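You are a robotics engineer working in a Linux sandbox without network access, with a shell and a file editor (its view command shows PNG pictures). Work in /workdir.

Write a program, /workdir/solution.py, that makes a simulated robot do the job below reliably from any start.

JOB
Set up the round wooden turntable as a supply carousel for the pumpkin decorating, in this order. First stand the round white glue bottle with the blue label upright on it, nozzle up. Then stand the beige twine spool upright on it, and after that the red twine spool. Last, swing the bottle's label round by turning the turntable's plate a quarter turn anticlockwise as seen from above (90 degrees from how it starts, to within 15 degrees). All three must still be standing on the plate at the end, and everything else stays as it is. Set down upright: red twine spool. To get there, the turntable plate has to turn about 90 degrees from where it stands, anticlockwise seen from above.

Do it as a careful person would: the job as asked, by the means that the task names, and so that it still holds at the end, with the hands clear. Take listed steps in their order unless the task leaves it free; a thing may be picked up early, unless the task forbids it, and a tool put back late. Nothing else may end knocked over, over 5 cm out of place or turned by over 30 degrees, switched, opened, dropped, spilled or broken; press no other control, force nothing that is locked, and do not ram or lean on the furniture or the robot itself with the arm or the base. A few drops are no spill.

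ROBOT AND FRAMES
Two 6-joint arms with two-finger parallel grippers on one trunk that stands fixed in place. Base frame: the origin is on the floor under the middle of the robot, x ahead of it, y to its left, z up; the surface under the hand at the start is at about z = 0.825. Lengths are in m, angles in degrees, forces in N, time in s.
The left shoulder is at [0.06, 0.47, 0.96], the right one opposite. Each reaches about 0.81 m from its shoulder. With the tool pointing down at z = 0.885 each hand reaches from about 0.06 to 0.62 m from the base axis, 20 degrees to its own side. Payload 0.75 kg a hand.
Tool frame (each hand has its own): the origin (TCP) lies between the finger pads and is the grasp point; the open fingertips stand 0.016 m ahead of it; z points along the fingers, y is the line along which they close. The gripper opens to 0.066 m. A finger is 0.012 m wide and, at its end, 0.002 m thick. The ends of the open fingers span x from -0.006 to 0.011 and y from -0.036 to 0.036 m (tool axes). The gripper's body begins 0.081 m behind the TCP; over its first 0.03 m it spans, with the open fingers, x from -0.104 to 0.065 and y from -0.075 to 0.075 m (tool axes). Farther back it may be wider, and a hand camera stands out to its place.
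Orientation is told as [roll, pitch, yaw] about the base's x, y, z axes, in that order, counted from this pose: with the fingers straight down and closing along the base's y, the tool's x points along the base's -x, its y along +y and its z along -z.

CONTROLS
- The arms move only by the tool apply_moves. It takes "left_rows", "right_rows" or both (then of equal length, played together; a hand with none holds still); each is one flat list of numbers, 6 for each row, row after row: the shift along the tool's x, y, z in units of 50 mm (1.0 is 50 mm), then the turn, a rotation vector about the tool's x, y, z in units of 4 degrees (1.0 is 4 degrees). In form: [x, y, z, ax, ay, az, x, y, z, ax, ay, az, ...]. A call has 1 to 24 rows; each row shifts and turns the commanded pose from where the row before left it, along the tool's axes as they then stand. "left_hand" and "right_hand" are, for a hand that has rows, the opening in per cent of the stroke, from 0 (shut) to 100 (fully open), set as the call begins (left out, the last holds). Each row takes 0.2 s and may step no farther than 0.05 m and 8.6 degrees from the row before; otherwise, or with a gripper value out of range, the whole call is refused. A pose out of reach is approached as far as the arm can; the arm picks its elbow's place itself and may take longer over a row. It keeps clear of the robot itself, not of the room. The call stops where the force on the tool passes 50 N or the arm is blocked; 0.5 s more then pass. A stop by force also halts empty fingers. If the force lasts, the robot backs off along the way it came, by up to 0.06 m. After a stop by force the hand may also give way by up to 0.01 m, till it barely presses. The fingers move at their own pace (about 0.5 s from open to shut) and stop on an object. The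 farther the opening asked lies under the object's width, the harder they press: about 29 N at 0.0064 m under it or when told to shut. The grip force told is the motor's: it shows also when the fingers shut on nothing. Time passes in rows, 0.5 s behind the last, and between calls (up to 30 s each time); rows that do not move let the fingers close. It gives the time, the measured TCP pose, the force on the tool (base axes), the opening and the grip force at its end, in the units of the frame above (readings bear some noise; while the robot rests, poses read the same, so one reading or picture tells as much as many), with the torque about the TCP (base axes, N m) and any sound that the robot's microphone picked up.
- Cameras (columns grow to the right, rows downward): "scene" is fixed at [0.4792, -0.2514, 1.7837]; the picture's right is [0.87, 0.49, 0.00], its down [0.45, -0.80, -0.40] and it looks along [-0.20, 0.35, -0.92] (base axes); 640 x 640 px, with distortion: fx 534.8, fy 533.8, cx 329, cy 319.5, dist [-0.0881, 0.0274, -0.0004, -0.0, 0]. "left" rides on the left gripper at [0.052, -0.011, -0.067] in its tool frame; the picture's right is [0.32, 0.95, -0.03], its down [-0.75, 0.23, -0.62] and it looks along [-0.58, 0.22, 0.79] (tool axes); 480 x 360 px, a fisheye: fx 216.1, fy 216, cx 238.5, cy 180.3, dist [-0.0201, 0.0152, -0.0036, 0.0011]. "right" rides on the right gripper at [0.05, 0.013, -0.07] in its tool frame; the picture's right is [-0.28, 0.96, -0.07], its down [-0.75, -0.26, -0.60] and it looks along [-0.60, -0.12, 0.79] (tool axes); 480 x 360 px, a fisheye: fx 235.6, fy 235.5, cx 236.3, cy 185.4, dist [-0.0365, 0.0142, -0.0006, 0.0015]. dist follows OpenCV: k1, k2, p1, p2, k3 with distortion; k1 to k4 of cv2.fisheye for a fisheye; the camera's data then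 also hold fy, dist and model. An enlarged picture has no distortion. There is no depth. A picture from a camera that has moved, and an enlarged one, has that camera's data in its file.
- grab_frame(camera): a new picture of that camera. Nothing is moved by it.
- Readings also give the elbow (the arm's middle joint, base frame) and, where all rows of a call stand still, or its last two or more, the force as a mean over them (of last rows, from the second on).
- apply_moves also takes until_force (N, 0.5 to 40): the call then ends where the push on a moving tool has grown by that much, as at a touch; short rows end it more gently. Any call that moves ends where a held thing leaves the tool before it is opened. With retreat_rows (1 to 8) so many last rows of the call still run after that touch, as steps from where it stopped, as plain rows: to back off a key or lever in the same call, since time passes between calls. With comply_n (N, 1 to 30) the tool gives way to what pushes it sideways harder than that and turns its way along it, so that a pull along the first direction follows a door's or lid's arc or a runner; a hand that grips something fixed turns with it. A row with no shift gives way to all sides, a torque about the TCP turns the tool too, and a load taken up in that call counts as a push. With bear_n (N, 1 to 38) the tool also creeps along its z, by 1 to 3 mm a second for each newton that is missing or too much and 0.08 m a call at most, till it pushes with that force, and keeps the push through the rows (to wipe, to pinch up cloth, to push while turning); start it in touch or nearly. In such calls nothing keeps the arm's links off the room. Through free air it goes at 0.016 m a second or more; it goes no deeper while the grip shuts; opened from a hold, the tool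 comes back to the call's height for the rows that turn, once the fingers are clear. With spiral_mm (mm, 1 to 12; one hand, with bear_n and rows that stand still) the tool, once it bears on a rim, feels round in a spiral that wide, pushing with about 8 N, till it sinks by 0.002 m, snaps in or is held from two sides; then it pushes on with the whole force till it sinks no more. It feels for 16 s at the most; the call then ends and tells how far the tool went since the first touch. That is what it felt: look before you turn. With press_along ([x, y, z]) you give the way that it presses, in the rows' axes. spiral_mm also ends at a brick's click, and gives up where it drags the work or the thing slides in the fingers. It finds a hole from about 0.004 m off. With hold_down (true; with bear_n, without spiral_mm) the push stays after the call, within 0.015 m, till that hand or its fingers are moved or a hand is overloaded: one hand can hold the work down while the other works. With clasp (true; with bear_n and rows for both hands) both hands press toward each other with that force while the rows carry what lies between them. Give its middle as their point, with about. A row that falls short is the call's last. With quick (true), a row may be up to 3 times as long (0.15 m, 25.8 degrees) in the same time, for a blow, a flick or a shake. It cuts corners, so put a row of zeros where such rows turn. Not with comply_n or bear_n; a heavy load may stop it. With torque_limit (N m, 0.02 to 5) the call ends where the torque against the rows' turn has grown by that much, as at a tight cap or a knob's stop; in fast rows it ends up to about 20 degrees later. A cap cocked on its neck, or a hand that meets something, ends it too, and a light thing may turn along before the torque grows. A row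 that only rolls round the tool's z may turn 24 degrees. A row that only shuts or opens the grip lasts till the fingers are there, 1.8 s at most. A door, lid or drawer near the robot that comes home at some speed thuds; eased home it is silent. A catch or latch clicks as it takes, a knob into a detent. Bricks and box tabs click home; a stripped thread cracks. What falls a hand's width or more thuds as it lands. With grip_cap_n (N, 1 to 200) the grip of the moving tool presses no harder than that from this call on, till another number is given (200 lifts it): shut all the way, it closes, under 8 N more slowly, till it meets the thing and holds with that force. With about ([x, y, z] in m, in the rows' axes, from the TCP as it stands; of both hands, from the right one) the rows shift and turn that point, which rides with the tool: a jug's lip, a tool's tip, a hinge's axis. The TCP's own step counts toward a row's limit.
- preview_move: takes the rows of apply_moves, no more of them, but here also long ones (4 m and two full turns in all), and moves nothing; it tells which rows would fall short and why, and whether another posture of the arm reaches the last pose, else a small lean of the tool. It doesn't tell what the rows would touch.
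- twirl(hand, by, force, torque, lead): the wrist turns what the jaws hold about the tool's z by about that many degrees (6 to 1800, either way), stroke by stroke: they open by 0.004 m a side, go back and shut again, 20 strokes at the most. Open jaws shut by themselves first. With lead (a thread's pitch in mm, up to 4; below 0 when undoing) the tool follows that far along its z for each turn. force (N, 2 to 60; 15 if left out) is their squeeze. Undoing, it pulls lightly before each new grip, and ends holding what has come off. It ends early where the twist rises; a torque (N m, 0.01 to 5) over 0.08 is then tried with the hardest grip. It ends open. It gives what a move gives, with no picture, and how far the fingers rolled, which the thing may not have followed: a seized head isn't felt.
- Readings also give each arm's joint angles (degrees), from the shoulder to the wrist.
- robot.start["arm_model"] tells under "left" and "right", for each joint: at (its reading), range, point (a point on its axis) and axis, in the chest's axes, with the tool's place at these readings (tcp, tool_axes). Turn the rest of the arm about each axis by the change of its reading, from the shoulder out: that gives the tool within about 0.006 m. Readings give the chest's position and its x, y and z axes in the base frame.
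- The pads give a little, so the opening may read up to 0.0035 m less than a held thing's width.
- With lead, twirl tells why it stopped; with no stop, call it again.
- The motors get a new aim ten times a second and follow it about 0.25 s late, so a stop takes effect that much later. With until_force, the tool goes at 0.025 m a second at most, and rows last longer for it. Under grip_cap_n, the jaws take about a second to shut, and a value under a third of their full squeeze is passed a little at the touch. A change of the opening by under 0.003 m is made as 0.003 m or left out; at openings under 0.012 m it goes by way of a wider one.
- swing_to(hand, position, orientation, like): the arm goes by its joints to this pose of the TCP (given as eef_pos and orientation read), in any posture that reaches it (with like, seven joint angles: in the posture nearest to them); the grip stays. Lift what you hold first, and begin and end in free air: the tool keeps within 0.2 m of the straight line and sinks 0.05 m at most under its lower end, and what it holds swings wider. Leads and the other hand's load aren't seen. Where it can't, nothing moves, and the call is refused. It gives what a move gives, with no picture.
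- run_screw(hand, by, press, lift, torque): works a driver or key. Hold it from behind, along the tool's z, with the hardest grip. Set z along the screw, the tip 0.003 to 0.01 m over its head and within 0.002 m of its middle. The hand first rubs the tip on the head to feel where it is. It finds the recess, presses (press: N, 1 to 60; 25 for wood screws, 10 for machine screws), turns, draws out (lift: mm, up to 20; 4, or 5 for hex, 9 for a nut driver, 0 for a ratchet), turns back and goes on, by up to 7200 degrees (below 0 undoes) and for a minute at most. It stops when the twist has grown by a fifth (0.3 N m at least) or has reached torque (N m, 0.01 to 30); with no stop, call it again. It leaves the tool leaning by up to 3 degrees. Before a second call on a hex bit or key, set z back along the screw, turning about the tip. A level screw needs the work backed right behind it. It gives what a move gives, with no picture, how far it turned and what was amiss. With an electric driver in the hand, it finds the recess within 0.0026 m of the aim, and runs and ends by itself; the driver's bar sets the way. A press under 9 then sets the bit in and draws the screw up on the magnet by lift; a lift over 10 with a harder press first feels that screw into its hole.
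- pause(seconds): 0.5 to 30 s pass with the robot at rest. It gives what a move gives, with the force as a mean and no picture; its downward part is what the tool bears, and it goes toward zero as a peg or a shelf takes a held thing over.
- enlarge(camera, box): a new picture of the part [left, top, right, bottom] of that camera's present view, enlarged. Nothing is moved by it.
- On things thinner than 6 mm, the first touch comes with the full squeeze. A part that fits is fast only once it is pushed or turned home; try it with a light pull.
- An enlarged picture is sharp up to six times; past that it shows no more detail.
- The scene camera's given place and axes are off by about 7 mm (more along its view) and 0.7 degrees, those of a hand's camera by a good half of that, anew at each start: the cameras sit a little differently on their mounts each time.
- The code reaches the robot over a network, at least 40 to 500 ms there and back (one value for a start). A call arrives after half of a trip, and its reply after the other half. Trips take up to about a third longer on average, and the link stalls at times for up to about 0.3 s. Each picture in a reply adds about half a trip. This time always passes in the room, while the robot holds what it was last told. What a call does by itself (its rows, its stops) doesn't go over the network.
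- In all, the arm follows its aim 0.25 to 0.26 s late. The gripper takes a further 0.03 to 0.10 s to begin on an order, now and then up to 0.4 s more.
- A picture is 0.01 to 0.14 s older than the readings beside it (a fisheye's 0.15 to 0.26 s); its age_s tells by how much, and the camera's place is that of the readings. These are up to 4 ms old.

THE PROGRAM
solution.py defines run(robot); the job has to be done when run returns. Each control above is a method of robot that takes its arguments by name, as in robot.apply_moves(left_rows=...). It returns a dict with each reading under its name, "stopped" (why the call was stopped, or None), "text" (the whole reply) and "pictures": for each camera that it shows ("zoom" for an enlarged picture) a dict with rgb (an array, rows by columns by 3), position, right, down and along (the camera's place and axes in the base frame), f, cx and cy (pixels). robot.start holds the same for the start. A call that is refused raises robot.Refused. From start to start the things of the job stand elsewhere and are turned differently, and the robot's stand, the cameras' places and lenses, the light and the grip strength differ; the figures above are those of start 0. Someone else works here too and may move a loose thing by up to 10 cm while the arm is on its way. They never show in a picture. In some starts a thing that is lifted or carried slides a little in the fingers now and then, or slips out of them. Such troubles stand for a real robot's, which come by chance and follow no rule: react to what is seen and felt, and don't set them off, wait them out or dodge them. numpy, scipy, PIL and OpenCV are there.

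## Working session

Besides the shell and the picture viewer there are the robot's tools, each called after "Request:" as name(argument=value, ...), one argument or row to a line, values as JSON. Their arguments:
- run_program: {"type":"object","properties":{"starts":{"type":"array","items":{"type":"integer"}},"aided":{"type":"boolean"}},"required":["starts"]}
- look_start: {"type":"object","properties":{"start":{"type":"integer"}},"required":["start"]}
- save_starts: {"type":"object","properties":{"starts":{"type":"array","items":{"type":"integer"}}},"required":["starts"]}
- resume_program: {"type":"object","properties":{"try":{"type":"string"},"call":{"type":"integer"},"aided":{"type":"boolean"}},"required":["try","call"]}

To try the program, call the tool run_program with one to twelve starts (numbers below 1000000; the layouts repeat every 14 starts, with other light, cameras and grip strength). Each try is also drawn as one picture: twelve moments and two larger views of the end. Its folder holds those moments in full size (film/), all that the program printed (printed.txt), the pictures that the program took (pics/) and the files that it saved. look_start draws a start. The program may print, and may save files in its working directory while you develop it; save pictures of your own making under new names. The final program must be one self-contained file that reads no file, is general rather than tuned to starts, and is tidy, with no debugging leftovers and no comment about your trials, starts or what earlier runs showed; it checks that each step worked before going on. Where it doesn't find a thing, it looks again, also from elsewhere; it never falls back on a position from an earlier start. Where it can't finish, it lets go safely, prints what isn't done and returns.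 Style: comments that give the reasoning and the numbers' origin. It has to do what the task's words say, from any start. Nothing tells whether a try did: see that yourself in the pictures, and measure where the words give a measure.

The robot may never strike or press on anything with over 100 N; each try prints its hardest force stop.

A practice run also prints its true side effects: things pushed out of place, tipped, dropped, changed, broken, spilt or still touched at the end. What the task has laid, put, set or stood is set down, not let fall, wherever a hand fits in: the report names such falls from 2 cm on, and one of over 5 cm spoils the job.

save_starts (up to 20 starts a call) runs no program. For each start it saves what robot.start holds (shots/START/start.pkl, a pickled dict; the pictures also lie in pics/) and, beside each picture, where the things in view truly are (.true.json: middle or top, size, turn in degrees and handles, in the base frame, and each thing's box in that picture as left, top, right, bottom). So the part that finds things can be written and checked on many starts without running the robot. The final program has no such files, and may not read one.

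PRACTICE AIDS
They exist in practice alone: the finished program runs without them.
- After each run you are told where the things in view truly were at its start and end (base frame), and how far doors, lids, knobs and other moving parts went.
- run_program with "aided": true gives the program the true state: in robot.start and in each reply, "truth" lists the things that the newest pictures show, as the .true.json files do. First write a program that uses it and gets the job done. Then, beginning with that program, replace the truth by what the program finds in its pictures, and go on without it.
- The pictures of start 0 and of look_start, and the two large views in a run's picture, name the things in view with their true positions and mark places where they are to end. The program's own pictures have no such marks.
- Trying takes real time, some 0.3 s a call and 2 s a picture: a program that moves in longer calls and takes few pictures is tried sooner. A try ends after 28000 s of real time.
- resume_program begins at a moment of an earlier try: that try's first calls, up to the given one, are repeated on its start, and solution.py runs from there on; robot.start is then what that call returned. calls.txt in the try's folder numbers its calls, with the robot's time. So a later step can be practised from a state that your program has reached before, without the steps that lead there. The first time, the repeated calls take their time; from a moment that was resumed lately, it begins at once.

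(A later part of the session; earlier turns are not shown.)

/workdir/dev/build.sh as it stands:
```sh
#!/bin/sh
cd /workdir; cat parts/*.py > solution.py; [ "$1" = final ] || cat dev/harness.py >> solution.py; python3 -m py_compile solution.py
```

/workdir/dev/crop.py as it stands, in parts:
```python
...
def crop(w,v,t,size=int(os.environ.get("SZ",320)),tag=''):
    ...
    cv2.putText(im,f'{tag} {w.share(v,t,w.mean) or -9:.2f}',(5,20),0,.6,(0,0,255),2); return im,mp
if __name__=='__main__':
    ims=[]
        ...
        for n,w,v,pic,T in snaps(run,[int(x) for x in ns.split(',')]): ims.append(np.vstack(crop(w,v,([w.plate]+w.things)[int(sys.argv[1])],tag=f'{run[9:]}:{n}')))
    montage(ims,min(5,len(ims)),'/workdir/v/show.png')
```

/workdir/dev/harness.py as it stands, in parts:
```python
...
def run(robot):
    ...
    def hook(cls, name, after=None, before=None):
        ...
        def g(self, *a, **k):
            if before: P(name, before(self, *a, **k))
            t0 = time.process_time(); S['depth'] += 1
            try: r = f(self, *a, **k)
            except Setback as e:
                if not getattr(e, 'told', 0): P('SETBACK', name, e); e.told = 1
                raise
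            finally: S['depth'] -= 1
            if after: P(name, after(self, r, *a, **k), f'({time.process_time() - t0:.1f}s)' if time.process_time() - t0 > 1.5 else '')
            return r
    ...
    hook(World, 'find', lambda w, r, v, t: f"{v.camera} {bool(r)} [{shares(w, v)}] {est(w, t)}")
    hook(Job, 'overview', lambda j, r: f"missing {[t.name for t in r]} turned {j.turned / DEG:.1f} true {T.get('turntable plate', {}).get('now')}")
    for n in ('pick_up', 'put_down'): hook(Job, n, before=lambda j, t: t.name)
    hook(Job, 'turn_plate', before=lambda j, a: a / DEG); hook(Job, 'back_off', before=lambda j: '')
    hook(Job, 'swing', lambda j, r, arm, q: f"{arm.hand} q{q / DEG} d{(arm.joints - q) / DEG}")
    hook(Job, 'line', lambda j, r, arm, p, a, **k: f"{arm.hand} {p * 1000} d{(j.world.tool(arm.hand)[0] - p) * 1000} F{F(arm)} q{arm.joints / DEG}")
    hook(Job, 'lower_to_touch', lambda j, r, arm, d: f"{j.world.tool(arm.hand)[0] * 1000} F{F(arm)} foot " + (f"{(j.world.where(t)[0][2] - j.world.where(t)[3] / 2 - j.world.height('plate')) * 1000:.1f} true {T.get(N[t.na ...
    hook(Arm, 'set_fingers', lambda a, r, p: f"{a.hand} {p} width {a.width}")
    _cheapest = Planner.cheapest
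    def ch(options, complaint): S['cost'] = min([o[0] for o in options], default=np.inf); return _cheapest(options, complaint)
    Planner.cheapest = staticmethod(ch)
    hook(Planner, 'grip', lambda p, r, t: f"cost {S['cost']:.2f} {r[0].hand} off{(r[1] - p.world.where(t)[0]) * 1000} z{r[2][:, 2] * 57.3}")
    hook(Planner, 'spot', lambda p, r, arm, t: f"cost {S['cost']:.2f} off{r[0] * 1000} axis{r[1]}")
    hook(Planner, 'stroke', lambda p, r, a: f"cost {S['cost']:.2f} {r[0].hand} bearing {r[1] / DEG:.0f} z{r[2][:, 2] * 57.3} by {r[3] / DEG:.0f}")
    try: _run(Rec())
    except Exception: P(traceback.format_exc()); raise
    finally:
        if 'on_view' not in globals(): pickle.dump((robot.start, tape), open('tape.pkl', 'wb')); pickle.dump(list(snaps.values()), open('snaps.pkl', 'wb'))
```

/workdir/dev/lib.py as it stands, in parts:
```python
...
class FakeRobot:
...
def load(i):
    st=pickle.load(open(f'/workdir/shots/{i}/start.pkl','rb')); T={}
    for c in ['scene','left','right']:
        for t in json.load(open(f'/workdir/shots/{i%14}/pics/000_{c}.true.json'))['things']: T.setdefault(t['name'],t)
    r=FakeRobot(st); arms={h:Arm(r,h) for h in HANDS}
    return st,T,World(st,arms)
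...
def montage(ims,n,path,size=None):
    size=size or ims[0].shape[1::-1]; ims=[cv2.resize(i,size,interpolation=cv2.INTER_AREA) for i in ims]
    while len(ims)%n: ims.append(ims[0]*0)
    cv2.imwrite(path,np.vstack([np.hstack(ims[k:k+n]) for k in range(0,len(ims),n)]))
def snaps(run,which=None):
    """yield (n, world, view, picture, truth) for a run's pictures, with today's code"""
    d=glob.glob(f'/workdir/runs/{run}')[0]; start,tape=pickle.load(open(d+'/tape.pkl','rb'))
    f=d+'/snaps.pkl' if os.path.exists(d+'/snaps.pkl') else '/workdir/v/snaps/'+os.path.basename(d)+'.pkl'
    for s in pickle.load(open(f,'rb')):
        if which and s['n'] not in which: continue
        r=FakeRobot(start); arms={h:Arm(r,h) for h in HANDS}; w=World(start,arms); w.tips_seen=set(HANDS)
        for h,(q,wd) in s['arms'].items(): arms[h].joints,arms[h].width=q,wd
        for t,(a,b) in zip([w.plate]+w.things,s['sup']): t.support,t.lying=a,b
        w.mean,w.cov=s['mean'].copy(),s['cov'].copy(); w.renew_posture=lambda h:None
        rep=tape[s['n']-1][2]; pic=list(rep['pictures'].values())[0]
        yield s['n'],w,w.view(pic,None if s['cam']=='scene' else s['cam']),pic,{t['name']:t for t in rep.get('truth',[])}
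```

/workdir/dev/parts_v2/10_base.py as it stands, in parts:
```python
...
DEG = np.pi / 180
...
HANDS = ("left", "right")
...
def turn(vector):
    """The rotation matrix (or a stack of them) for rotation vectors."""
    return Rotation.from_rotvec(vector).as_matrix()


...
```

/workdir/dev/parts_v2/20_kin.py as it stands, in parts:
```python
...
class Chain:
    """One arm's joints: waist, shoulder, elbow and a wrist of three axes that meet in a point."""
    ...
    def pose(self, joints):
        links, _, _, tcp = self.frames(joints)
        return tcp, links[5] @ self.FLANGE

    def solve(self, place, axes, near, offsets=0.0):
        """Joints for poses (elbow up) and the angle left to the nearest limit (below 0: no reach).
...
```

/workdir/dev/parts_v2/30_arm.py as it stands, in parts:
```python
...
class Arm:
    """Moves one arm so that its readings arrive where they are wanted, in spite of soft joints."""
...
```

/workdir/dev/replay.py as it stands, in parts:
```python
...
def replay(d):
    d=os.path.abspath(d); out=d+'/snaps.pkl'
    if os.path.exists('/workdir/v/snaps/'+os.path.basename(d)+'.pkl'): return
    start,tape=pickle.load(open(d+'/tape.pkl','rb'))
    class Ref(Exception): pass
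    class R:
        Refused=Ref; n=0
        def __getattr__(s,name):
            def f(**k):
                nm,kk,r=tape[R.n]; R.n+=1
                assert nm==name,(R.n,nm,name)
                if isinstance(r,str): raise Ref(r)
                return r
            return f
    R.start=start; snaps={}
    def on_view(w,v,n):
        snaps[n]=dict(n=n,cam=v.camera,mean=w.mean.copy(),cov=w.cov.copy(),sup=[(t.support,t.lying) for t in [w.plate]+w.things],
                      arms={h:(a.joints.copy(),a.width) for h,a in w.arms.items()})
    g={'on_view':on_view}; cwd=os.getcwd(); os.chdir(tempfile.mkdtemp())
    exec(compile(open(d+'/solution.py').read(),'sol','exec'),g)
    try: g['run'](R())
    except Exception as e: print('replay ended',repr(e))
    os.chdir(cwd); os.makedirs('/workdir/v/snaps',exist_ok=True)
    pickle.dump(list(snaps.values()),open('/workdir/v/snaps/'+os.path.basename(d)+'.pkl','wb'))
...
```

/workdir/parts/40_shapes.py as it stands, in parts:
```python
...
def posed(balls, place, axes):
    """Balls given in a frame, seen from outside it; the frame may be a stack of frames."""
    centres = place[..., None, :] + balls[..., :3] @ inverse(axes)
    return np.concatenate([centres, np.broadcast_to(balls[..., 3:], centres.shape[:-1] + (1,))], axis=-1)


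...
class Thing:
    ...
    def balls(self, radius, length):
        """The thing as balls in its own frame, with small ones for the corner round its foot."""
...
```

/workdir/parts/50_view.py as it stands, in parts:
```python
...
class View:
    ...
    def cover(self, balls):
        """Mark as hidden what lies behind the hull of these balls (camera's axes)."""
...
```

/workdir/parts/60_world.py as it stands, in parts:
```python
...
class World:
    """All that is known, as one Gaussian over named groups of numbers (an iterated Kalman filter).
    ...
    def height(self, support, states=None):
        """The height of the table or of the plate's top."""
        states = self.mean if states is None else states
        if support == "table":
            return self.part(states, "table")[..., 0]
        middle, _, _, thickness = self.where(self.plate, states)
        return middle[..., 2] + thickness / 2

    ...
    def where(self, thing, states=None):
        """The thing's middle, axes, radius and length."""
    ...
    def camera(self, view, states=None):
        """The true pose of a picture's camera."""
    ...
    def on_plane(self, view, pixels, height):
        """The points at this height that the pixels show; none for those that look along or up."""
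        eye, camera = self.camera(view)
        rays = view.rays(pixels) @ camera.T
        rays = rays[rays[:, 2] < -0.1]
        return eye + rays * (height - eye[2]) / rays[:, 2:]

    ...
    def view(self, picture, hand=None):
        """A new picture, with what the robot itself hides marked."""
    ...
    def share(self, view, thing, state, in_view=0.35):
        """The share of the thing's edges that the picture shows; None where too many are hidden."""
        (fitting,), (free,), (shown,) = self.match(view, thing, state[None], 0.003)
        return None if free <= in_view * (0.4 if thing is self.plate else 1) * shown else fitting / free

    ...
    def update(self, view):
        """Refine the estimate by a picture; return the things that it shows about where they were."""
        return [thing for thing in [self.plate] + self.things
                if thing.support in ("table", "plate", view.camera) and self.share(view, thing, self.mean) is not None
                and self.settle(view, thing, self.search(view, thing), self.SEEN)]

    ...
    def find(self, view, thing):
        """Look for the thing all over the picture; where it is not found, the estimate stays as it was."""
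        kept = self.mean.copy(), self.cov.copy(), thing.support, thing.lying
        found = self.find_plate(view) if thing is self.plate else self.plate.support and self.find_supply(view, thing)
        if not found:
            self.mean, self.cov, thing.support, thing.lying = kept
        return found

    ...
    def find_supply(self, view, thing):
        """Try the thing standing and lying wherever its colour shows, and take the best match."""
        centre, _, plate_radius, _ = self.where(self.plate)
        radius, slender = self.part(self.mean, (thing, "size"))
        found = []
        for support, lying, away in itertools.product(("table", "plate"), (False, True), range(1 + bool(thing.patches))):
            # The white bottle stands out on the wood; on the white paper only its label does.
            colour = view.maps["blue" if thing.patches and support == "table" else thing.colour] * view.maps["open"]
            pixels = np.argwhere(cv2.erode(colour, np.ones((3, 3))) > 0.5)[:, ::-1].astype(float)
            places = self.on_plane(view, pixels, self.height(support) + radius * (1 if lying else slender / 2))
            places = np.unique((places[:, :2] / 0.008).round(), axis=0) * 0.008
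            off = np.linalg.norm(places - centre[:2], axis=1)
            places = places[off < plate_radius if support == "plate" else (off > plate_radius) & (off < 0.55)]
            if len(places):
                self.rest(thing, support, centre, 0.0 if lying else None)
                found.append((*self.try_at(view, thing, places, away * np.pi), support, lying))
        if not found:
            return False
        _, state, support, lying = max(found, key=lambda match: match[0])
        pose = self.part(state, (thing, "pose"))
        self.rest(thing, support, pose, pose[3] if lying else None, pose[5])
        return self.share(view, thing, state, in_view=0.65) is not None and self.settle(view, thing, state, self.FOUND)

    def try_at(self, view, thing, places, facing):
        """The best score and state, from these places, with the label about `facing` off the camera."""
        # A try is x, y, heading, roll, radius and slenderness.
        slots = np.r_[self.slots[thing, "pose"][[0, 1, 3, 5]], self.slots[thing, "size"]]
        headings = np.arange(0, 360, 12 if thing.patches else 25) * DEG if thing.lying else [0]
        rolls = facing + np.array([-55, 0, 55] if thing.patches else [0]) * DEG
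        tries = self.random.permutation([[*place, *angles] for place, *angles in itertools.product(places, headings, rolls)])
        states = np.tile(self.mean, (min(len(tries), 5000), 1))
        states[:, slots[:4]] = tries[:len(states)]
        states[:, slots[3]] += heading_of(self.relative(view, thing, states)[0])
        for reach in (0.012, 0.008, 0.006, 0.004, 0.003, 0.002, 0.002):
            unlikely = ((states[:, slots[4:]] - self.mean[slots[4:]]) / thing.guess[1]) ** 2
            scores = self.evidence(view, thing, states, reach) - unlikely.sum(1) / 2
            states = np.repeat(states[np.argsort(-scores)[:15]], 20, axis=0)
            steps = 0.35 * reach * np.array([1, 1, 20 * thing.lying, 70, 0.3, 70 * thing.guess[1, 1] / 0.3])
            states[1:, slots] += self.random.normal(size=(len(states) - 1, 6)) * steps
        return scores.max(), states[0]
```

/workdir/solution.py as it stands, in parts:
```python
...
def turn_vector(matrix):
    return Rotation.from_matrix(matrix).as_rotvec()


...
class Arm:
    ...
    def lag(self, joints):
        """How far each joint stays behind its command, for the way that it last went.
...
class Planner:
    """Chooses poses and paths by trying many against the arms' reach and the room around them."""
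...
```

```bash
cd /workdir && cat > dev/t14.py <<'EOF'
"""best false find when the true thing is masked"""
from lib import *
from multiprocessing import Pool
cv2.setNumThreads(1)
exec(open('/workdir/dev/crop.py').read().split("if __name__")[0].split('\n',1)[1])
def one(s):
    st,T,w=load(s); vs=[]; o=[]
    World.FOUND=.72
    for cam in ('scene','left','right'):
        v=w.view(st['pictures'][cam],cam if cam in HANDS else None); w.update(v)
        if w.plate.support is None and not w.find(v,w.plate): continue
        for t in w.things:
            if t.support is None: w.find(v,t)
        vs.append(v)
    World.FOUND=.3
    for v in vs[:2]:
        for t in w.things:
            if not t.support: continue
            kept=w.mean.copy(),w.cov.copy(),t.support,t.lying,v.maps['open'].copy()
            m,a,r,l=w.where(t); eye,cam=w.camera(v); v.cover(posed(posed(t.balls(r,l),m,a),-eye@cam,cam.T)+[0,0,0,.012])
            if w.find(v,t): o.append((w.share(v,t,w.mean),t.name[0],t.support[0],t.lying,s,v.camera,crop(w,v,t,260,f'{s}{v.camera[0]}')[0]))
            w.mean,w.cov,t.support,t.lying,v.maps['open']=kept
    return o
if __name__=='__main__':
    R=sorted(sum(Pool(2).map(one,range(0,28)),[]),key=lambda r:-r[0])
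    for k in 'gbr':
        for su in 'tp': print(k,su,' '.join(f'{r[0]:.2f}{"L" if r[3] else "S"}' for r in [r for r in R if r[1]==k and r[2]==su][:10]))
    montage([r[-1] for r in R[:18]],6,'v/show.png')
EOF
OMP_NUM_THREADS=1 python3 dev/t14.py
```

```text
g t 
g p 0.69S 0.54S 0.52S 0.48S 0.47S 0.47S 0.44S 0.44L 0.43S 0.42S
b t 0.54L 0.50L 0.48S 0.45L 0.43L 0.41L 0.38L 0.37L 0.35L 0.35L
b p 
r t 0.33L
r p 
```

View /workdir/v/show.png

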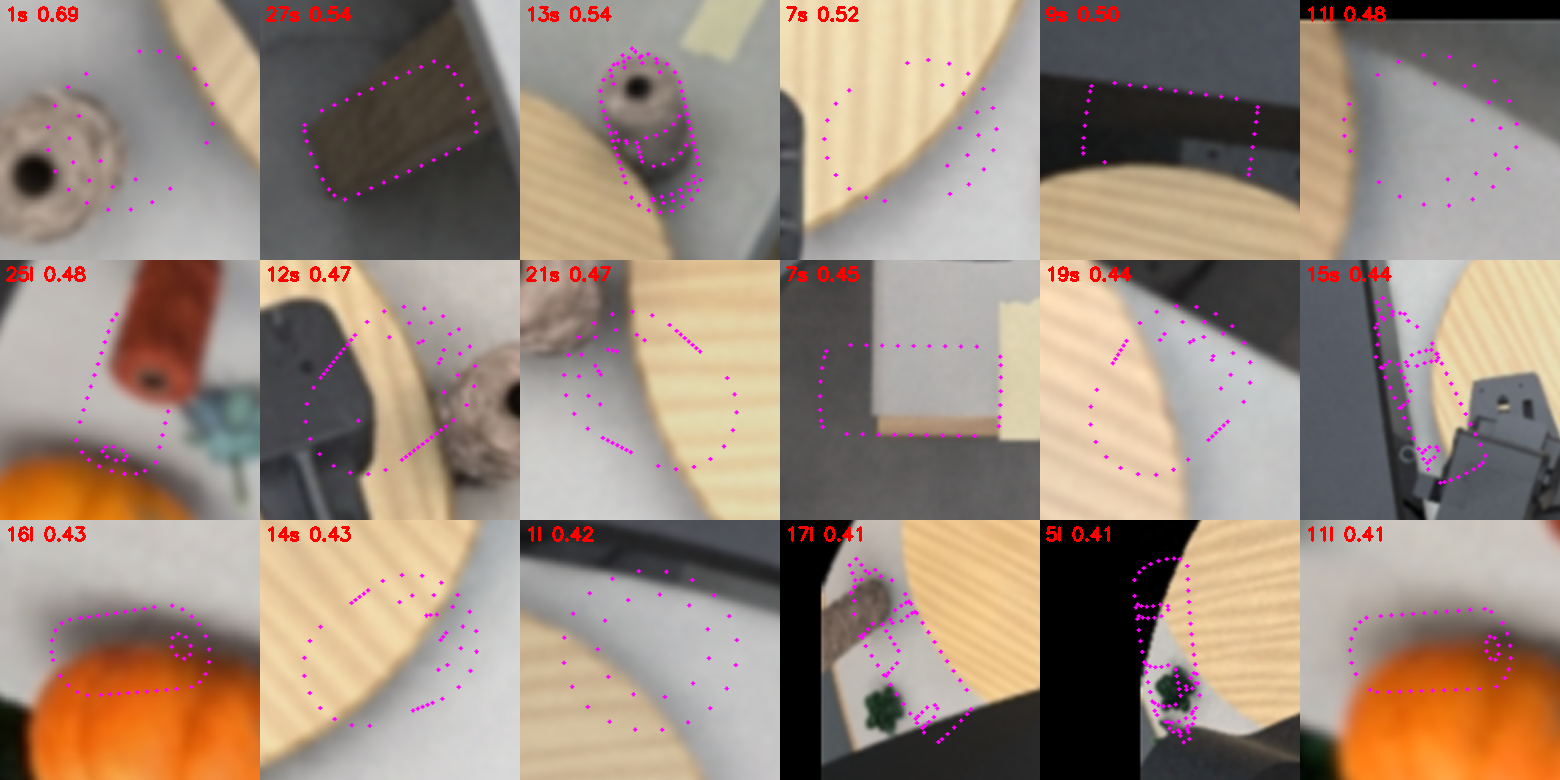

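```bash
cd /workdir && python3 - <<'EOF'
p='parts/60_world.py'; s=open(p).read()
s=s.replace('''            # The white bottle stands out on the wood; on the white paper only its label does.
            colour = view.maps["blue" if thing.patches and support == "table" else thing.colour] * view.maps["open"]
            pixels = np.argwhere(cv2.erode(colour, np.ones((3, 3))) > 0.5)[:, ::-1].astype(float)
            places = self.on_plane(view, pixels, self.height(support) + radius * (1 if lying else slender / 2))
            places = np.unique((places[:, :2] / 0.008).round(), axis=0) * 0.008
            off = np.linalg.norm(places - centre[:2], axis=1)
            places = places[off < plate_radius if support == "plate" else (off > plate_radius) & (off < 0.55)]
''','''            height = self.height(support) + radius * (1 if lying else slender / 2)
            zone = (0, plate_radius) if support == "plate" else (plate_radius, 0.55)
            places = self.places_with(view, "blue" if thing.patches else thing.colour, height, *zone)
            if thing.patches and support == "plate":  # against the wood the white bottle itself stands out
                places = np.vstack([places, self.places_with(view, "pale", height, 0, 0.7 * plate_radius)])
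''')
s=s.replace('''    def try_at(self''','''    def places_with(self, view, colour, height, nearest, farthest):
        """The places, 8 mm apart and this far from the plate's middle, where the picture has the colour."""
        shown = cv2.erode(view.maps[colour] * view.maps["open"], np.ones((3, 3))) > 0.5
        places = self.on_plane(view, np.argwhere(shown)[:, ::-1], height)[:, :2]
        places = np.unique((places / 0.008).round(), axis=0) * 0.008
        off = np.linalg.norm(places - self.where(self.plate)[0][:2], axis=1)
        return places[(off >= nearest) & (off < farthest)]

    def try_at(self''')
open(p,'w').write(s)
EOF
OMP_NUM_THREADS=1 python3 dev/t14.py; dev/build.sh
```

```text
g t 
g p 0.34S 0.30S
b t 0.55L 0.49L 0.46S 0.43L 0.40L 0.40L 0.38L 0.35L 0.34L 0.34L
b p 
r t 0.32L
r p 
```

Request:
run_program(
  starts=[1,2,9,13],
  aided=true,
)

```text
start 1: the program ran to its end; ended at 288 s after 148 calls; force stops 0; side effects: none; picture: runs/010_start1/film.png
truly, at the start (base frame, m): craft glue bottle middle [0.449, 0.307, 0.842], turned -90.0 degrees; turntable top [0.401, 0.093, 0.861], turned -69.0 degrees; jute twine spool middle [0.373, -0.143, 0.867], turned -32.0 degrees; red twine spool middle [0.647, 0.286, 0.867], turned 46.0 degrees; turntable plate middle [0.401, 0.093, 0.851], turned to 0.0 degrees (shut 0.0, open 360.0); houseleek rosette middle [0.546, -0.14, 0.837], turned -70.0 degrees; glue tip cap middle [0.523, 0.307, 0.842], turned -90.0 degrees; green aeonium rosette middle [0.647, -0.106, 0.841], turned -45.0 degrees
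truly, at the end (base frame, m): craft glue bottle middle [0.399, 0.19, 0.94], turned -32.0 degrees; turntable top [0.401, 0.093, 0.861], turned 22.0 degrees; jute twine spool middle [0.477, 0.052, 0.911], turned 77.0 degrees; red twine spool middle [0.326, 0.046, 0.911], turned 109.0 degrees; turntable plate middle [0.401, 0.093, 0.851], turned to 90.8 degrees (shut 0.0, open 360.0); watch chain sprig middle [0.527, 0.571, 0.825], turned -79.0 degrees; glue tip cap middle [0.399, 0.19, 1.015], turned -32.0 degrees; green senecio sprig middle [0.544, 0.414, 0.828], turned -113.0 degrees; watch chain sprig middle [0.596, 0.467, 0.837], turned -89.0 degrees; green senecio sprig middle [0.59, 0.45, 0.83], turned -90.0 degrees; bronze graptosedum sprig middle [0.62, 0.684, 0.841], turned -90.0 degrees; watch chain sprig middle [0.626, 0.527, 0.828], turned -89.0 degrees; pink sedum tip middle [0.628, 0.545, 0.833], turned -90.0 degrees; finger jade sprig middle [0.636, 0.607, 0.829], turned -89.0 degrees
truly, parts that move: turntable plate turns from 0 (shut) to 360 (open) degrees: 0 at the start, -2.2 to 91.2 on the way, 90.8 at the end
Done: all three stand on the plate, which is turned by 91 degrees.

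start 2: the program ran to its end; ended at 436 s after 203 calls; force stops 0; side effects: none; picture: runs/010_start2/film.png
truly, at the start (base frame, m): craft glue bottle middle [0.532, 0.131, 0.829], turned -95.0 degrees; turntable top [0.455, -0.071, 0.844], turned 167.0 degrees; jute twine spool middle [0.402, -0.248, 0.854], turned -45.0 degrees; red twine spool middle [0.667, 0.157, 0.854], turned 102.0 degrees; turntable plate middle [0.455, -0.071, 0.835], turned to -0.0 degrees (shut 0.0, open 360.0); glue tip cap middle [0.606, 0.124, 0.829], turned -95.0 degrees; green senecio sprig middle [0.613, 0.276, 0.816], turned -61.0 degrees; houseleek rosette middle [0.641, -0.269, 0.825], turned -71.0 degrees; green senecio sprig middle [0.685, 0.259, 0.818], turned -95.0 degrees; watch chain sprig middle [0.693, 0.275, 0.826], turned -95.0 degrees; green senecio sprig middle [0.715, 0.244, 0.816], turned -95.0 degrees
truly, at the end (base frame, m): craft glue bottle middle [0.466, 0.015, 0.922], turned -38.0 degrees; turntable top [0.455, -0.071, 0.844], turned -104.0 degrees; jute twine spool middle [0.523, -0.107, 0.892], turned 58.0 degrees; red twine spool middle [0.388, -0.106, 0.892], turned 167.0 degrees; turntable plate middle [0.455, -0.071, 0.835], turned to 88.6 degrees (shut 0.0, open 360.0)
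truly, parts that move: turntable plate turns from 0 (shut) to 360 (open) degrees: -0 at the start, -2.6 to 88.9 on the way, 88.6 at the end
Setback: the fingers do not get round the glue bottle.
Done: all three stand on the plate, which is turned by 90 degrees.

start 9: the program ran to its end; ended at 261 s after 146 calls; force stops 0; side effects: none; picture: runs/010_start9/film.png
truly, at the start (base frame, m): craft glue bottle middle [0.487, 0.255, 0.768], turned -94.0 degrees; turntable top [0.353, 0.099, 0.785], turned -90.0 degrees; jute twine spool middle [0.324, -0.126, 0.791], turned -34.0 degrees; red twine spool middle [0.701, 0.202, 0.791], turned -2.0 degrees; turntable plate middle [0.353, 0.099, 0.776], turned to -0.0 degrees (shut 0.0, open 360.0); houseleek rosette middle [0.5, -0.102, 0.764], turned -92.0 degrees; glue tip cap middle [0.555, 0.251, 0.768], turned -94.0 degrees; green senecio sprig middle [0.574, 0.347, 0.755], turned -107.0 degrees; green aeonium rosette middle [0.566, -0.21, 0.767], turned -136.0 degrees
truly, at the end (base frame, m): craft glue bottle middle [0.356, 0.183, 0.856], turned -45.0 degrees; turntable top [0.353, 0.099, 0.785], turned -1.0 degrees; jute twine spool middle [0.428, 0.057, 0.829], turned 64.0 degrees; red twine spool middle [0.285, 0.06, 0.829], turned 65.0 degrees; turntable plate middle [0.353, 0.099, 0.776], turned to 89.4 degrees (shut 0.0, open 360.0); glue tip cap middle [0.356, 0.183, 0.924], turned -45.0 degrees
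truly, parts that move: turntable plate turns from 0 (shut) to 360 (open) degrees: -0 at the start, -2.1 to 90.9 on the way, 89.4 at the end
Done: all three stand on the plate, which is turned by 88 degrees.

start 13: the program ran to its end; ended at 267 s after 148 calls; force stops 0; side effects: none; picture: runs/010_start13/film.png
truly, at the start (base frame, m): craft glue bottle middle [0.147, 0.982, 0.785], turned -5.0 degrees; turntable top [0.348, 0.888, 0.801], turned -91.0 degrees; jute twine spool middle [0.509, 0.799, 0.804], turned -109.0 degrees; red twine spool middle [0.19, 1.116, 0.804], turned 154.0 degrees; turntable plate middle [0.348, 0.888, 0.792], turned to 0.0 degrees (shut 0.0, open 360.0); glue tip cap middle [0.153, 1.052, 0.785], turned -5.0 degrees; green senecio sprig middle [0.033, 1.089, 0.772], turned -5.0 degrees; green senecio sprig middle [0.119, 1.144, 0.772], turned -37.0 degrees; green senecio sprig middle [0.027, 1.127, 0.774], turned -5.0 degrees; watch chain sprig middle [-0.044, 1.078, 0.769], turned -40.0 degrees; watch chain sprig middle [0.012, 1.134, 0.78], turned -5.0 degrees; green senecio sprig middle [0.041, 1.155, 0.772], turned -5.0 degrees
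truly, at the end (base frame, m): craft glue bottle middle [0.274, 0.927, 0.875], turned 58.0 degrees; turntable top [0.348, 0.888, 0.801], turned -2.0 degrees; jute twine spool middle [0.347, 0.807, 0.843], turned 10.0 degrees; red twine spool middle [0.416, 0.931, 0.843], turned -152.0 degrees; turntable plate middle [0.348, 0.888, 0.792], turned to 89.4 degrees (shut 0.0, open 360.0)
truly, parts that move: turntable plate turns from 0 (shut) to 360 (open) degrees: 0 at the start, -3.5 to 89.8 on the way, 89.4 at the end
Setback: the beige spool has been moved.
Done: all three stand on the plate, which is turned by 90 degrees.
```

```bash
cd /workdir && cat > dev/l.sh <<'EOF'
#!/bin/sh
# dev/l.sh run from to [pattern]
awk -v a=${2:-0} -v b=${3:-9999} '$1>=a && $1<=b' /workdir/runs/$1/log.txt | grep -E "${4:-.}" | sed -E 's/ +/ /g; s/\[ /[/g; s/ \]/]/g; s/\. / /g; s/\.\]/]/g' | cut -c1-${W:-170}
EOF
chmod +x dev/l.sh; dev/l.sh 010_start2 0 75; echo; grep -n -B4 -A3 SETBACK runs/010_start13/log.txt | sed -E 's/ +/ /g' | cut -c1-200
```

```text
 1 5.0 swing left q[-25 -22 104.5 -0 97.5 -0] d[-1.8 -0.7 0.6 1.4 -0.1 -1.6] 
 3 11.2 swing right q[-25 -22 104.5 0 97.6 -0] d[-1.9 -0.1 -0.3 1.1 0.2 -1.9] 
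 5 12.2 update scene [- - - -] 
 5 12.2 find scene False [- - - -] tur:lost 
 5 12.2 find scene False [- - - -] glu:lost 
 5 12.2 find scene False [- - - -] bei:lost 
 5 12.2 find scene False [- - - -] red:lost 
 6 18.1 swing right q[55.1 28.9 59.9 0 91.1 0] d[-0.1 -0 -0.5 0.3 0.4 -0.1] 
 8 19.5 update right [- - - -] 
 8 19.5 find right True [0.99 - - -] tur:te[10.1 -4.2 -2.1] 
 8 19.5 find right True [1.00 0.92 - -] glu:tLe[16 -4.6 1.5] (1.9s)
 8 19.5 find right True [0.99 0.92 0.99 -] bei:te[4.2 -5.6 -0.3] 
 8 19.5 find right True [0.99 0.92 0.99 0.99] red:te[23.4 -5 -2.6] 
 8 19.5 overview missing [] turned 0.0 true -0.0 (3.4s)
 8 19.5 pick_up glue bottle
 9 28.5 swing right q[-24.9 -22 104.7 0.8 98.9 -0.2] d[0.3 0.1 0.2 -0.1 -0.2 0.2] 
 10 33.2 swing left q[41.9 17.3 75.1 -0 67.6 -0] d[0 0.5 -1.2 0 0.9 -0.1] 
 12 34.6 update left [0.99 0.90 0.98 1.00] tur:te[5.1 -1.9 0.4] glu:tLe[4.8 -0 1.1] bei:te[5.9 -2.7 1.1] red:te[6.1 1 0.2] 
 12 34.6 grip cost 2.39 left off[4.7 -0.3 2] z[-0.2 -2.9 -57.2] 
 13 39.5 swing left q[34.8 51.8 31.5 0.4 92.5 29.5] d[0.1 -0.8 1.4 -0 -0 -0.1] 
 15 40.8 update left [0.99 0.91 - 1.00] tur:te[6.6 -3.3 0.4] glu:tLe[4.5 -1.3 1.2] red:te[4.9 -0.3 1] 
 18 45.8 line left [541.4 132.3 887.2] d[-0.5 -0.2 -0.2] F[-28.8 19.6 -3.9] q[35.4 56.2 32.2 0.4 89.8 29.5] 
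 20 47.1 update left [- 0.88 - 1.00] glu:tLe[3.8 -0.4 1.6] red:te[4.4 1.1 1.3] 
 23 51.9 line left [540.6 130.3 832.6] d[4.4 -2.6 5.1] F[-0.8 -1.3 -6.2] q[35.5 57 40.5 0.7 79 29.3] 
 23 51.9 SETBACK pick_up the fingers do not get round the glue bottle
 23 51.9 back_off 
 24 54.0 line left [544 131.6 917.5] d[-0.9 0.9 0.7] F[-4.2 0.5 -8.9] q[35.2 51.9 35 0.7 88.1 29.4] 
 25 55.4 set_fingers left 100 width 0.066 
 26 60.3 swing left q[-24.3 -22.5 105.4 -1.9 96.6 -0.5] d[0.2 -0.8 0.3 0 -0.5 0.1] 
 27 60.3 update scene [-0.01 0.34 0.13 0.84] red:te[1.2 -2.4 1.3] 
 27 60.3 find scene False [-0.01 0.34 0.13 0.84] tur:te[3.6 -3.9 0.8] 
 27 60.3 find scene False [-0.01 0.34 0.13 0.84] glu:tLe[1.7 -2.9 1.7] (5.3s)
 27 60.3 find scene False [-0.01 0.34 0.13 0.84] bei:te[4.8 -3.6 1.6] 
 28 60.3 update scene [-0.00 0.31 0.17 0.78] red:te[0.7 -2.9 1.1] 
 28 60.3 find scene False [-0.00 0.31 0.17 0.78] tur:te[3.3 -3.8 0.7] 
 28 60.3 find scene False [-0.00 0.31 0.17 0.78] glu:tLe[1.4 -3.2 1.6] (5.1s)
 28 60.3 find scene False [-0.00 0.31 0.17 0.78] bei:te[4.5 -3.3 1.5] 
 29 78.9 swing right q[44.6 21.2 63.8 0.9 86.6 1.5] d[0.5 0 0.5 -0.2 -0.5 0.4] 
 31 80.2 update right [1.00 0.94 1.00 0.99] tur:te[2 -3.4 0.5] glu:tLe[1.6 -3.7 1.4] bei:te[3.8 -3.4 1.3] red:te[0.6 -3.2 0.9] 
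 31 80.2 overview missing [] turned 1.6 true -0.0 (13.7s)
 31 80.2 pick_up glue bottle
 32 86.2 swing right q[-24.7 -21.6 104 0.7 98.9 1.8] d[-0.6 -0.4 -0 -0 0.4 0.1] 
 33 90.7 swing left q[43.6 31.9 46.9 -2 90.4 -0.1] d[0.2 -0.8 2.2 -0.1 -0.9 0.2] 
 35 92.0 update left [1.00 0.93 - -] tur:te[2.1 -3.6 -0.2] glu:tLe[1 -4 0.8] 
 35 92.0 grip cost 2.78 left off[4.7 -0.2 2] z[-0.3 -4.5 -57.1] 
 36 95.9 swing left q[34.7 50 35.7 1.7 89.2 29.4] d[-0.3 0.5 -0.9 -0.1 0.6 -0.3] 
 38 97.3 update left [1.00 0.90 - 1.00] tur:te[2.5 -3.8 -0.2] glu:tLe[1.3 -3 0.9] red:te[0.7 -3.3 0.5] 
 41 102.0 line left [538.3 132 886.8] d[0.1 -0 2.8] F[22.7 -15.5 -0.7] q[34.9 52.7 38.3 1.6 85.4 29.1] 
 43 103.4 update left [1.00 0.89 - 1.00] tur:te[1.9 -3.4 0.6] glu:tLe[1.3 -3.9 1.8] red:te[-0.3 -2.8 1.3] 
 45 107.4 line left [538 126.9 832.8] d[1.3 -0.5 0.5] F[15 -9.9 1.8] q[35.1 55.6 43.9 1.9 77 28.6] 
 47 108.8 update left [- 0.92 - -] glu:tLe[0.7 -2.2 1.6] 
 48 111.3 set_fingers left 0 width 0.0451 
 49 114.2 line left [538.6 127.9 954.1] d[-0.9 -0.6 -4.5] F[11.8 -9.3 -5.2] q[35.2 50.3 32.1 1.8 91 29.1] 
 49 114.2 put_down glue bottle
 51 115.5 update left [1.00 0.90 - -] tur:te[2 -3.5 0.9] glu:le[-1 -2.4 1.5] tilt86.9/87 in[5.6 0.4 2.6 0.2 -90.2] 
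 51 115.5 spot cost 1.36 off[78.6 0 0] axis[0 0 1] 
 53 125.5 swing left q[52.3 46.5 72.6 16 -31.1 -16.3] d[0 -0.4 1.7 -0 -0 0.3] 
 54 125.5 update scene [-0.00 0.12 0.17 0.77] red:te[0.1 -2.7 1.5] 
 54 125.5 find scene False [-0.00 0.12 0.17 0.77] tur:te[1.8 -3.6 0.8] 
 56 127.8 update left [- 0.87 - -] glu:le[0.6 -2.1 1.5] tilt6.5/2 in[7.2 0.3 6.2 -0.1 -85] 
 58 131.3 line left [530.2 -70.2 945.5] d[-1 -1.6 1.8] F[-0.9 1.3 -10.8] q[52.6 51.5 73.7 12.1 -42.4 -12.2] 
 64 137.7 lower_to_touch [530.8 -72.5 931.5] F[-12.1 14.8 9.8] foot 2.3 true [0.843, 1.004] [0.455, -0.071, 0.844] 
 66 139.0 update left [- 0.66 - -] glu:le[-1.1 0.8 1.8] tilt4.2/6 in[6.2 0.1 3.4 0.2 -87.7] 
 67 141.5 set_fingers left 100 width 0.066 
 68 143.4 line left [479.1 -25.4 926.7] d[5.8 -1.8 11.7] F[11 -14.4 -9.7] q[53.6 44.4 93.1 10.6 -56.6 -9.6] 
 70 153.2 swing left q[-24.4 -22.5 105.3 -2.2 96.3 -0.5] d[0.4 -0.7 1 0.1 -0.2 0.2] 
 71 153.2 update scene [0.00 0.00 0.23 0.85] red:te[0.3 -3.1 1.5] 
 71 153.2 find scene False [0.00 0.00 0.23 0.85] tur:te[1.7 -3.8 0.8] 
 71 153.2 find scene False [0.00 0.00 0.23 0.85] glu:pe[-8.7 5.7 0.8] (4.0s)
 71 153.2 find scene False [0.00 0.00 0.23 0.85] bei:te[3.5 -4.2 1.7] 
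 72 153.2 update scene [-0.00 0.00 0.19 0.80] red:te[-0 -3.3 1.4] 
 72 153.2 find scene False [-0.00 0.00 0.19 0.80] tur:te[1.6 -3.8 0.7] 
 72 153.2 find scene False [-0.00 0.00 0.19 0.80] glu:pe[-8.7 5.7 0.7] (4.0s)
 72 153.2 find scene False [-0.00 0.00 0.19 0.80] bei:te[3.4 -4.1 1.6] 
 73 169.1 swing right q[44.6 20.8 64.7 0.7 85.9 1.3] d[-0.2 0.5 -0.4 -0.1 -0.1 0.3] 
 75 170.5 update right [1.00 0.89 1.00 0.99] tur:te[-0.9 -1.2 2.3] glu:pe[-2.4 -1.4 2.1] bei:te[-0.5 -0.1 3.2] red:te[-2.4 -2 3] 
 75 170.5 overview missing [] turned -0.3 true -1.8 (11.1s)
 75 170.5 pick_up beige spool

42- 50 100.5 update left [1.00 - 0.93 -] tur:te[-5.9 -2.8 -0.9] bei:te[-7.3 0.6 -1. ] 
43- 51 102.9 line left [482.3 800.8 870.3] d[0.1 0.6 1.5] F[-5.5 -3.7 3.8] q[-43.6 33.4 79.5 20.1 54.6 -54.2] 
44- 53 104.2 update left [1.00 - 0.01 -] tur:te[-5.9 -3. -0.9] 
45- 53 104.2 find left True [1.00 - 0.94 -] bei:te[-5. 1.4 -2.1] 
46: 53 104.2 SETBACK pick_up the beige spool has been moved
47- 53 104.2 back_off 
48- 54 108.0 line left [461.2 802.5 947.8] d[-2.8 -0.4 -6.1] F[ 1.9 0. -8.5] q[-45.5 26.1 77.6 18.6 64.6 -52.9] 
49- 55 109.4 set_fingers left 100 width 0.066 
```

```bash
cd /workdir && cat > dev/moves.py <<'EOF'
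"""recover commanded joints from a tape (swing_to anchors + rows)"""
from lib import *
def moves(run):
    start,tape=pickle.load(open(f'/workdir/runs/{run}/tape.pkl','rb')); r=FakeRobot(start); arms={h:Arm(r,h) for h in HANDS}; cmd={}; out=[]
    for n,(name,k,rep) in enumerate(tape,1):
        if isinstance(rep,str) or 'left_joint angles' not in rep: continue
        for h in HANDS:
            a=arms[h]; before=a.joints; a.joints=np.array(rep[h+'_joint angles'])[Chain.USED]*DEG
            if name=='swing_to' and k['hand']==h: cmd[h]=a.chain.pose(np.array(k['like'])[Chain.USED]*DEG)
            if name=='apply_moves' and h+'_rows' in k and h in cmd:
                p,A=cmd[h]; rows=np.reshape(k[h+'_rows'],(-1,6))
                for row in rows: p=p+A@row[:3]*.05; A=A@turn(row[3:]*4*DEG)
                cmd[h]=p,A; out.append(dict(n=n,hand=h,rows=len(rows),before=before,after=a.joints,aim=a.chain.solve(p,A,a.joints)[0],arm=a,F=np.array(rep[h+'_ft_force']),rep=rep))
            if name=='pause' and out and out[-1]['hand']==h and out[-1]['n']==n-1: out[-1]['later']=a.joints
    return out
if __name__=='__main__':
    for m in moves(sys.argv[1]):
        if int(sys.argv[2])<=m['n']<=int(sys.argv[3]):
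            i=[0,1,2,4]; print(m['n'],m['hand'][0],m['rows'],'q',m['after'][i]/DEG,'moved',(m['after']-m['before'])[i]/DEG,'aim-q',(m['aim']-m['after'])[i]/DEG,'later',(m['later']-m['after'])[[1,2]]/DEG if 'later' in m else '')
EOF
python3 dev/moves.py 010_start2 10 68 | sed -E 's/ +/ /g'
```

```text
10 l 19 q [41.9 17.8 73.9 68.5] moved [ 68.7 40.5 -31.2 -28.9] aim-q [ 0.1 -0.9 0.3 -1.2] later [0. 0.]
13 l 12 q [34.9 51. 32.9 92.5] moved [ -7. 33.2 -41. 24. ] aim-q [-0.2 -0.3 -1.1 0.2] later [ 0. -0.1]
16 l 4 q [35.3 55.3 34. 87.1] moved [ 0.5 4.3 1.2 -5.4] aim-q [ 0.2 0.2 -2.1 0.8] later 
17 l 1 q [35.3 55.7 33.1 88.2] moved [ 0. 0.4 -0.9 1.1] aim-q [ 0.2 0.3 -2.3 1.2] later 
18 l 1 q [35.4 56.2 32.2 89.8] moved [ 0.1 0.5 -0.9 1.6] aim-q [ 0.1 -0.1 -1.5 0.5] later [0. 0.]
21 l 4 q [35.6 57.3 41.2 80.8] moved [ 0.2 1.1 9. -9.1] aim-q [ 0.1 -0.4 0.2 -0.6] later 
22 l 1 q [35.6 57.2 41.6 79.5] moved [ 0. -0.1 0.4 -1.3] aim-q [-0.3 -3.2 -0. -0.6] later 
23 l 1 q [35.5 57. 40.5 79. ] moved [-0.1 -0.2 -1.1 -0.5] aim-q [-0.3 -3.1 -0.7 -0.2] later 
24 l 6 q [35.2 51.9 35. 88.1] moved [-0.3 -5.1 -5.5 9.1] aim-q [-0.2 -3.3 -0.1 -0.4] later 
25 l 3 q [35.2 51.9 34.8 88.2] moved [ 0. 0. -0.2 0.1] aim-q [-0.2 -3.3 0.1 -0.5] later 
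26 l 20 q [-24.1 -23.3 105.7 96.1] moved [-59.3 -75.2 70.9 7.9] aim-q [-0.4 -0.8 -0.4 0.1] later 
29 r 19 q [45.1 21.2 64.3 86.1] moved [ 69.7 43.1 -40.6 -12.6] aim-q [-0.3 -0.4 -0.9 -0.2] later [0. 0.]
32 r 19 q [-25.3 -22. 104. 99.3] moved [-70.4 -43.2 39.7 13.2] aim-q [ 0.1 -1. -0. -0.1] later 
33 l 18 q [43.8 31.1 49.1 89.5] moved [ 67.9 54.4 -56.6 -6.6] aim-q [-0.1 0.5 -2.3 0.7] later [0.1 0. ]
36 l 9 q [34.4 50.5 34.8 89.8] moved [ -9.4 19.3 -14.3 0.3] aim-q [-0.1 -0.1 -1.4 0. ] later [0. 0.]
39 l 3 q [34.7 53.4 37.9 85.7] moved [ 0.3 2.9 3.1 -4.1] aim-q [ 0.1 0. -1. 0.5] later 
40 l 1 q [34.8 53.7 37.6 85.7] moved [ 0.1 0.3 -0.3 0. ] aim-q [ 0.2 -0.2 -1.7 0.6] later 
41 l 1 q [34.9 52.7 38.3 85.4] moved [ 0.1 -1. 0.7 -0.3] aim-q [ 0.2 -1.7 -2.7 1.3] later [0. 0.]
44 l 4 q [35. 55.5 43.4 77.4] moved [ 0.1 2.8 5.1 -8. ] aim-q [ 0.3 -0.4 0.2 -0.2] later 
45 l 1 q [35.1 55.6 43.9 77. ] moved [ 0.1 0.1 0.5 -0.4] aim-q [ 0.3 -2.1 0.9 -0.5] later [0. 0.2]
48 l 3 q [35.1 55.5 44.1 76.9] moved [ 0. -0.1 0. 0. ] aim-q [ 0.3 -2. 0.7 -0.4] later 
49 l 9 q [35.2 50.3 32.1 91. ] moved [ 0.1 -5.2 -12. 14.1] aim-q [ 0.1 -3.2 -1. 0.2] later [0. 0.]
52 l 24 q [48.6 41.6 64. -3.1] moved [ 13.4 -8.7 31.9 -94.1] aim-q [-0. -3.7 0.3 -0.9] later 
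53 l 12 q [ 52.3 46.1 74.3 -31.1] moved [ 3.7 4.5 10.3 -28. ] aim-q [ 0.1 0. -0.9 -0.4] later 
57 l 2 q [ 52.3 51.7 74.4 -42. ] moved [ 0. 5.6 0.1 -10.9] aim-q [ 0.2 -0.3 -1.4 -0.7] later 
58 l 2 q [ 52.6 51.5 73.7 -42.4] moved [ 0.3 -0.2 -0.7 -0.4] aim-q [-0.1 -3.4 -1.1 -0.5] later 
59 l 1 q [ 52.5 52.1 73.7 -43. ] moved [-0.1 0.6 0. -0.6] aim-q [ 0. -0.4 -1.2 -0.3] later 
60 l 1 q [ 52.5 52.9 73.6 -43.3] moved [ 0. 0.8 -0.1 -0.3] aim-q [ 0. -0.7 -1.2 -0.3] later 
61 l 1 q [ 52.5 53.3 73.4 -43.6] moved [ 0. 0.4 -0.2 -0.3] aim-q [ 0. -0.6 -1.2 -0.4] later 
62 l 1 q [ 52.5 53.7 73.1 -44.1] moved [ 0. 0.4 -0.3 -0.5] aim-q [ 0. -0.5 -1. -0.3] later 
63 l 1 q [ 52.5 53.9 72.9 -44.5] moved [ 0. 0.2 -0.2 -0.4] aim-q [ 0. -0.2 -0.9 -0.2] later 
64 l 1 q [ 52.5 54.3 72.4 -45. ] moved [ 0. 0.4 -0.5 -0.5] aim-q [ 0. -0.1 -0.3 -0.1] later [0. 0.]
67 l 3 q [ 52.5 54.9 72.4 -44.9] moved [0. 0.6 0. 0.1] aim-q [ 0. -0.7 -0.3 -0.2] later 
68 l 5 q [ 53.6 44.4 93.1 -56.6] moved [ 1.1 -10.5 20.7 -11.7] aim-q [ 0.2 -3. 0.6 -0.5] later 
```

```bash
cd /workdir && python3 - <<'EOF'
p='dev/harness.py'; s=open(p).read()
s=s.replace('''    _cheapest = Planner.cheapest''','''    learnt = []; _learn = Arm.learn
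    def learn(a, wanted):
        if a.anchored: learnt.append(dict(n=len(tape), hand=a.hand, wanted=wanted, q=a.joints, aim=a.aim, way=a.way, width=a.width))
        _learn(a, wanted)
    Arm.learn = learn
    _cheapest = Planner.cheapest''')
s=s.replace('''    finally:
        if 'on_view\'''','''    finally:
        pickle.dump(learnt, open('learnt.pkl', 'wb'))
        if 'on_view\'''')
open(p,'w').write(s)
p='dev/replay.py'; s=open(p).read()
s=s.replace('''    if os.path.exists('/workdir/v/snaps/'+os.path.basename(d)+'.pkl'): return\n''','')
s=s.replace("exec(compile(open(d+'/solution.py').read(),'sol','exec'),g)","exec(compile(open(d+'/solution.py').read().split('# ---- development harness')[0]+open('/workdir/dev/harness.py').read(),'sol','exec'),g)")
s=s.replace('''    os.chdir(cwd); os.makedirs''','''    os.system(f'cp learnt.pkl {d}/'); os.chdir(cwd); return; os.makedirs''')
open(p,'w').write(s)
EOF
(python3 dev/replay.py runs/009_start0 runs/010_start1 runs/010_start9 & python3 dev/replay.py runs/010_start2 runs/010_start13; wait); ls runs/*/learnt.pkl
cat > dev/t15.py <<'EOF'
from lib import *
D=[]
for f in sorted(glob.glob('runs/*/learnt.pkl')):
    start=pickle.load(open(f.replace('learnt','tape'),'rb'))[0]; D.append((f,start,pickle.load(open(f,'rb'))))
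def jac(c,q):
    p,A=c.pose(q); P,B=c.pose(q+1e-5*np.eye(6)); return np.c_[(P-p),turn_vector(B@A.T)].T/1e-5
def test(scheme):
    out=[]
    for f,start,L in D:
        arms={h:Arm(FakeRobot(start),h) for h in HANDS}; E=[]
        for a in arms.values(): a.P=np.diag(np.tile(np.array([.15,.5,.5,.01,.3,.01])*DEG,2)**2)
        for m in L:
            a=arms[m['hand']]; a.way=m['way']; miss=m['aim']-m['q']-a.lag(m['wanted']); J=jac(a.chain,m['q'])
            E.append(np.linalg.norm(J[:3]@miss)*1000); scheme(a,miss,J)
        out.append(np.array(E))
    A=np.concatenate(out); return f"rms {np.sqrt(np.mean(A**2)):.2f} p90 {np.percentile(A,90):.1f} max {A.max():.1f} | "+' '.join(f'{np.sqrt(np.mean(e**2)):.1f}' for e in out)
def cur(g):
    def f(a,miss,J): i=a.way,np.arange(6); a.trim[i]=np.clip(a.trim[i]+g*miss*a.LAGGING,-1.5*DEG,1.5*DEG)
    return f
def dls(g,s):
    def f(a,miss,J):
        Jp=J[:3]*a.LAGGING; a.trim[a.way,np.arange(6)]+=g*Jp.T@np.linalg.solve(Jp@Jp.T+s**2*np.eye(3),J[:3]@miss)
    return f
def dls2(g,s):
    def f(a,miss,J):
        Jp=J[:3]*a.LAGGING; a.trim+=g*Jp.T@np.linalg.solve(Jp@Jp.T+s**2*np.eye(3),J[:3]@miss)
    return f
print('none',test(lambda *a:0))
for g in (1,.5,.3): print('cur',g,test(cur(g)))
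for g in (1,.6,.3):
    for s in (.05,.1,.2): print('dls',g,s,test(dls(g,s)))
for g in (1,.5): print('both ways',g,test(dls2(g,.1)))
EOF
python3 dev/t15.py
```

```text
Setback: the fingers do not get round the glue bottle.
replay ended AssertionError((64, 'apply_moves', 'pause'))
Setback: the beige spool has been moved.
Done: all three stand on the plate, which is turned by 90 degrees.
Done: all three stand on the plate, which is turned by 86 degrees.
Done: all three stand on the plate, which is turned by 91 degrees.
Done: all three stand on the plate, which is turned by 88 degrees.
runs/009_start0/learnt.pkl
runs/010_start1/learnt.pkl
runs/010_start13/learnt.pkl
runs/010_start2/learnt.pkl
runs/010_start9/learnt.pkl
none rms 4.01 p90 4.4 max 22.5 | 2.3 2.3 2.6 9.2 2.4
cur 1 rms 3.48 p90 5.2 max 15.9 | 2.8 3.6 3.4 5.2 2.8
cur 0.5 rms 3.01 p90 4.1 max 14.5 | 2.3 2.7 2.5 5.5 2.2
cur 0.3 rms 3.22 p90 3.8 max 16.6 | 2.2 2.4 2.3 6.8 2.0
dls 1 0.05 rms 3.72 p90 4.6 max 32.1 | 2.5 2.9 2.7 7.7 2.6
dls 1 0.1 rms 3.60 p90 4.5 max 30.7 | 2.5 2.9 2.6 7.4 2.5
dls 1 0.2 rms 3.60 p90 4.2 max 31.4 | 2.4 2.7 2.4 7.7 2.3
dls 0.6 0.05 rms 3.47 p90 3.8 max 29.4 | 2.2 2.5 2.3 7.6 2.2
dls 0.6 0.1 rms 3.51 p90 3.8 max 29.5 | 2.2 2.5 2.3 7.8 2.1
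dls 0.6 0.2 rms 3.64 p90 3.8 max 30.6 | 2.1 2.4 2.2 8.3 2.1
dls 0.3 0.05 rms 3.64 p90 3.7 max 27.8 | 2.1 2.3 2.2 8.5 2.0
dls 0.3 0.1 rms 3.70 p90 3.7 max 28.2 | 2.1 2.2 2.2 8.7 2.0
dls 0.3 0.2 rms 3.81 p90 3.7 max 28.9 | 2.0 2.2 2.2 9.1 2.0
both ways 1 rms 4.70 p90 5.3 max 36.4 | 2.9 3.1 3.2 10.5 3.0
both ways 0.5 rms 4.22 p90 4.4 max 32.8 | 2.5 2.6 2.7 9.7 2.4
```

```bash
cd /workdir && cat > /tmp/a.py <<'EOF'
exec(open('/workdir/dev/t15.py').read().split("def test")[0])
for f,start,L in D:
    if sys.argv[1] not in f: continue
    arms={h:Arm(FakeRobot(start),h) for h in HANDS}
    for m in L:
        a=arms[m['hand']]; a.way=m['way']; miss=m['aim']-m['q']-a.lag(m['wanted']); J=jac(a.chain,m['q'])
        print(m['n'],m['hand'][0],m['way'][[0,1,2,4]],m['q'][[1,2,4]]/DEG,miss[[0,1,2,4]]/DEG,J[:3]@miss*1000)
EOF
PYTHONPATH=dev python3 /tmp/a.py 010_start2 | sed -E 's/ +/ /g'
```

```text
Traceback (most recent call last):
  File "/tmp/a.py", line 1, in <module>
    exec(open('/workdir/dev/t15.py').read().split("def test")[0])
    ~~~~^^^^^^^^^^^^^^^^^^^^^^^^^^^^^^^^^^^^^^^^^^^^^^^^^^^^^^^^^
  File "<string>", line 1, in <module>
  File "/workdir/dev/lib.py", line 2, in <module>
    for _f in sorted(glob.glob('/workdir/parts/*.py')): exec(compile(open(_f).read(),_f,'exec'))
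                                                        ~~~~^^^^^^^^^^^^^^^^^^^^^^^^^^^^^^^^^^^^
  File "/workdir/parts/10_base.py", line 11, in <module>
    import cv2
ModuleNotFoundError: No module named 'cv2'
```

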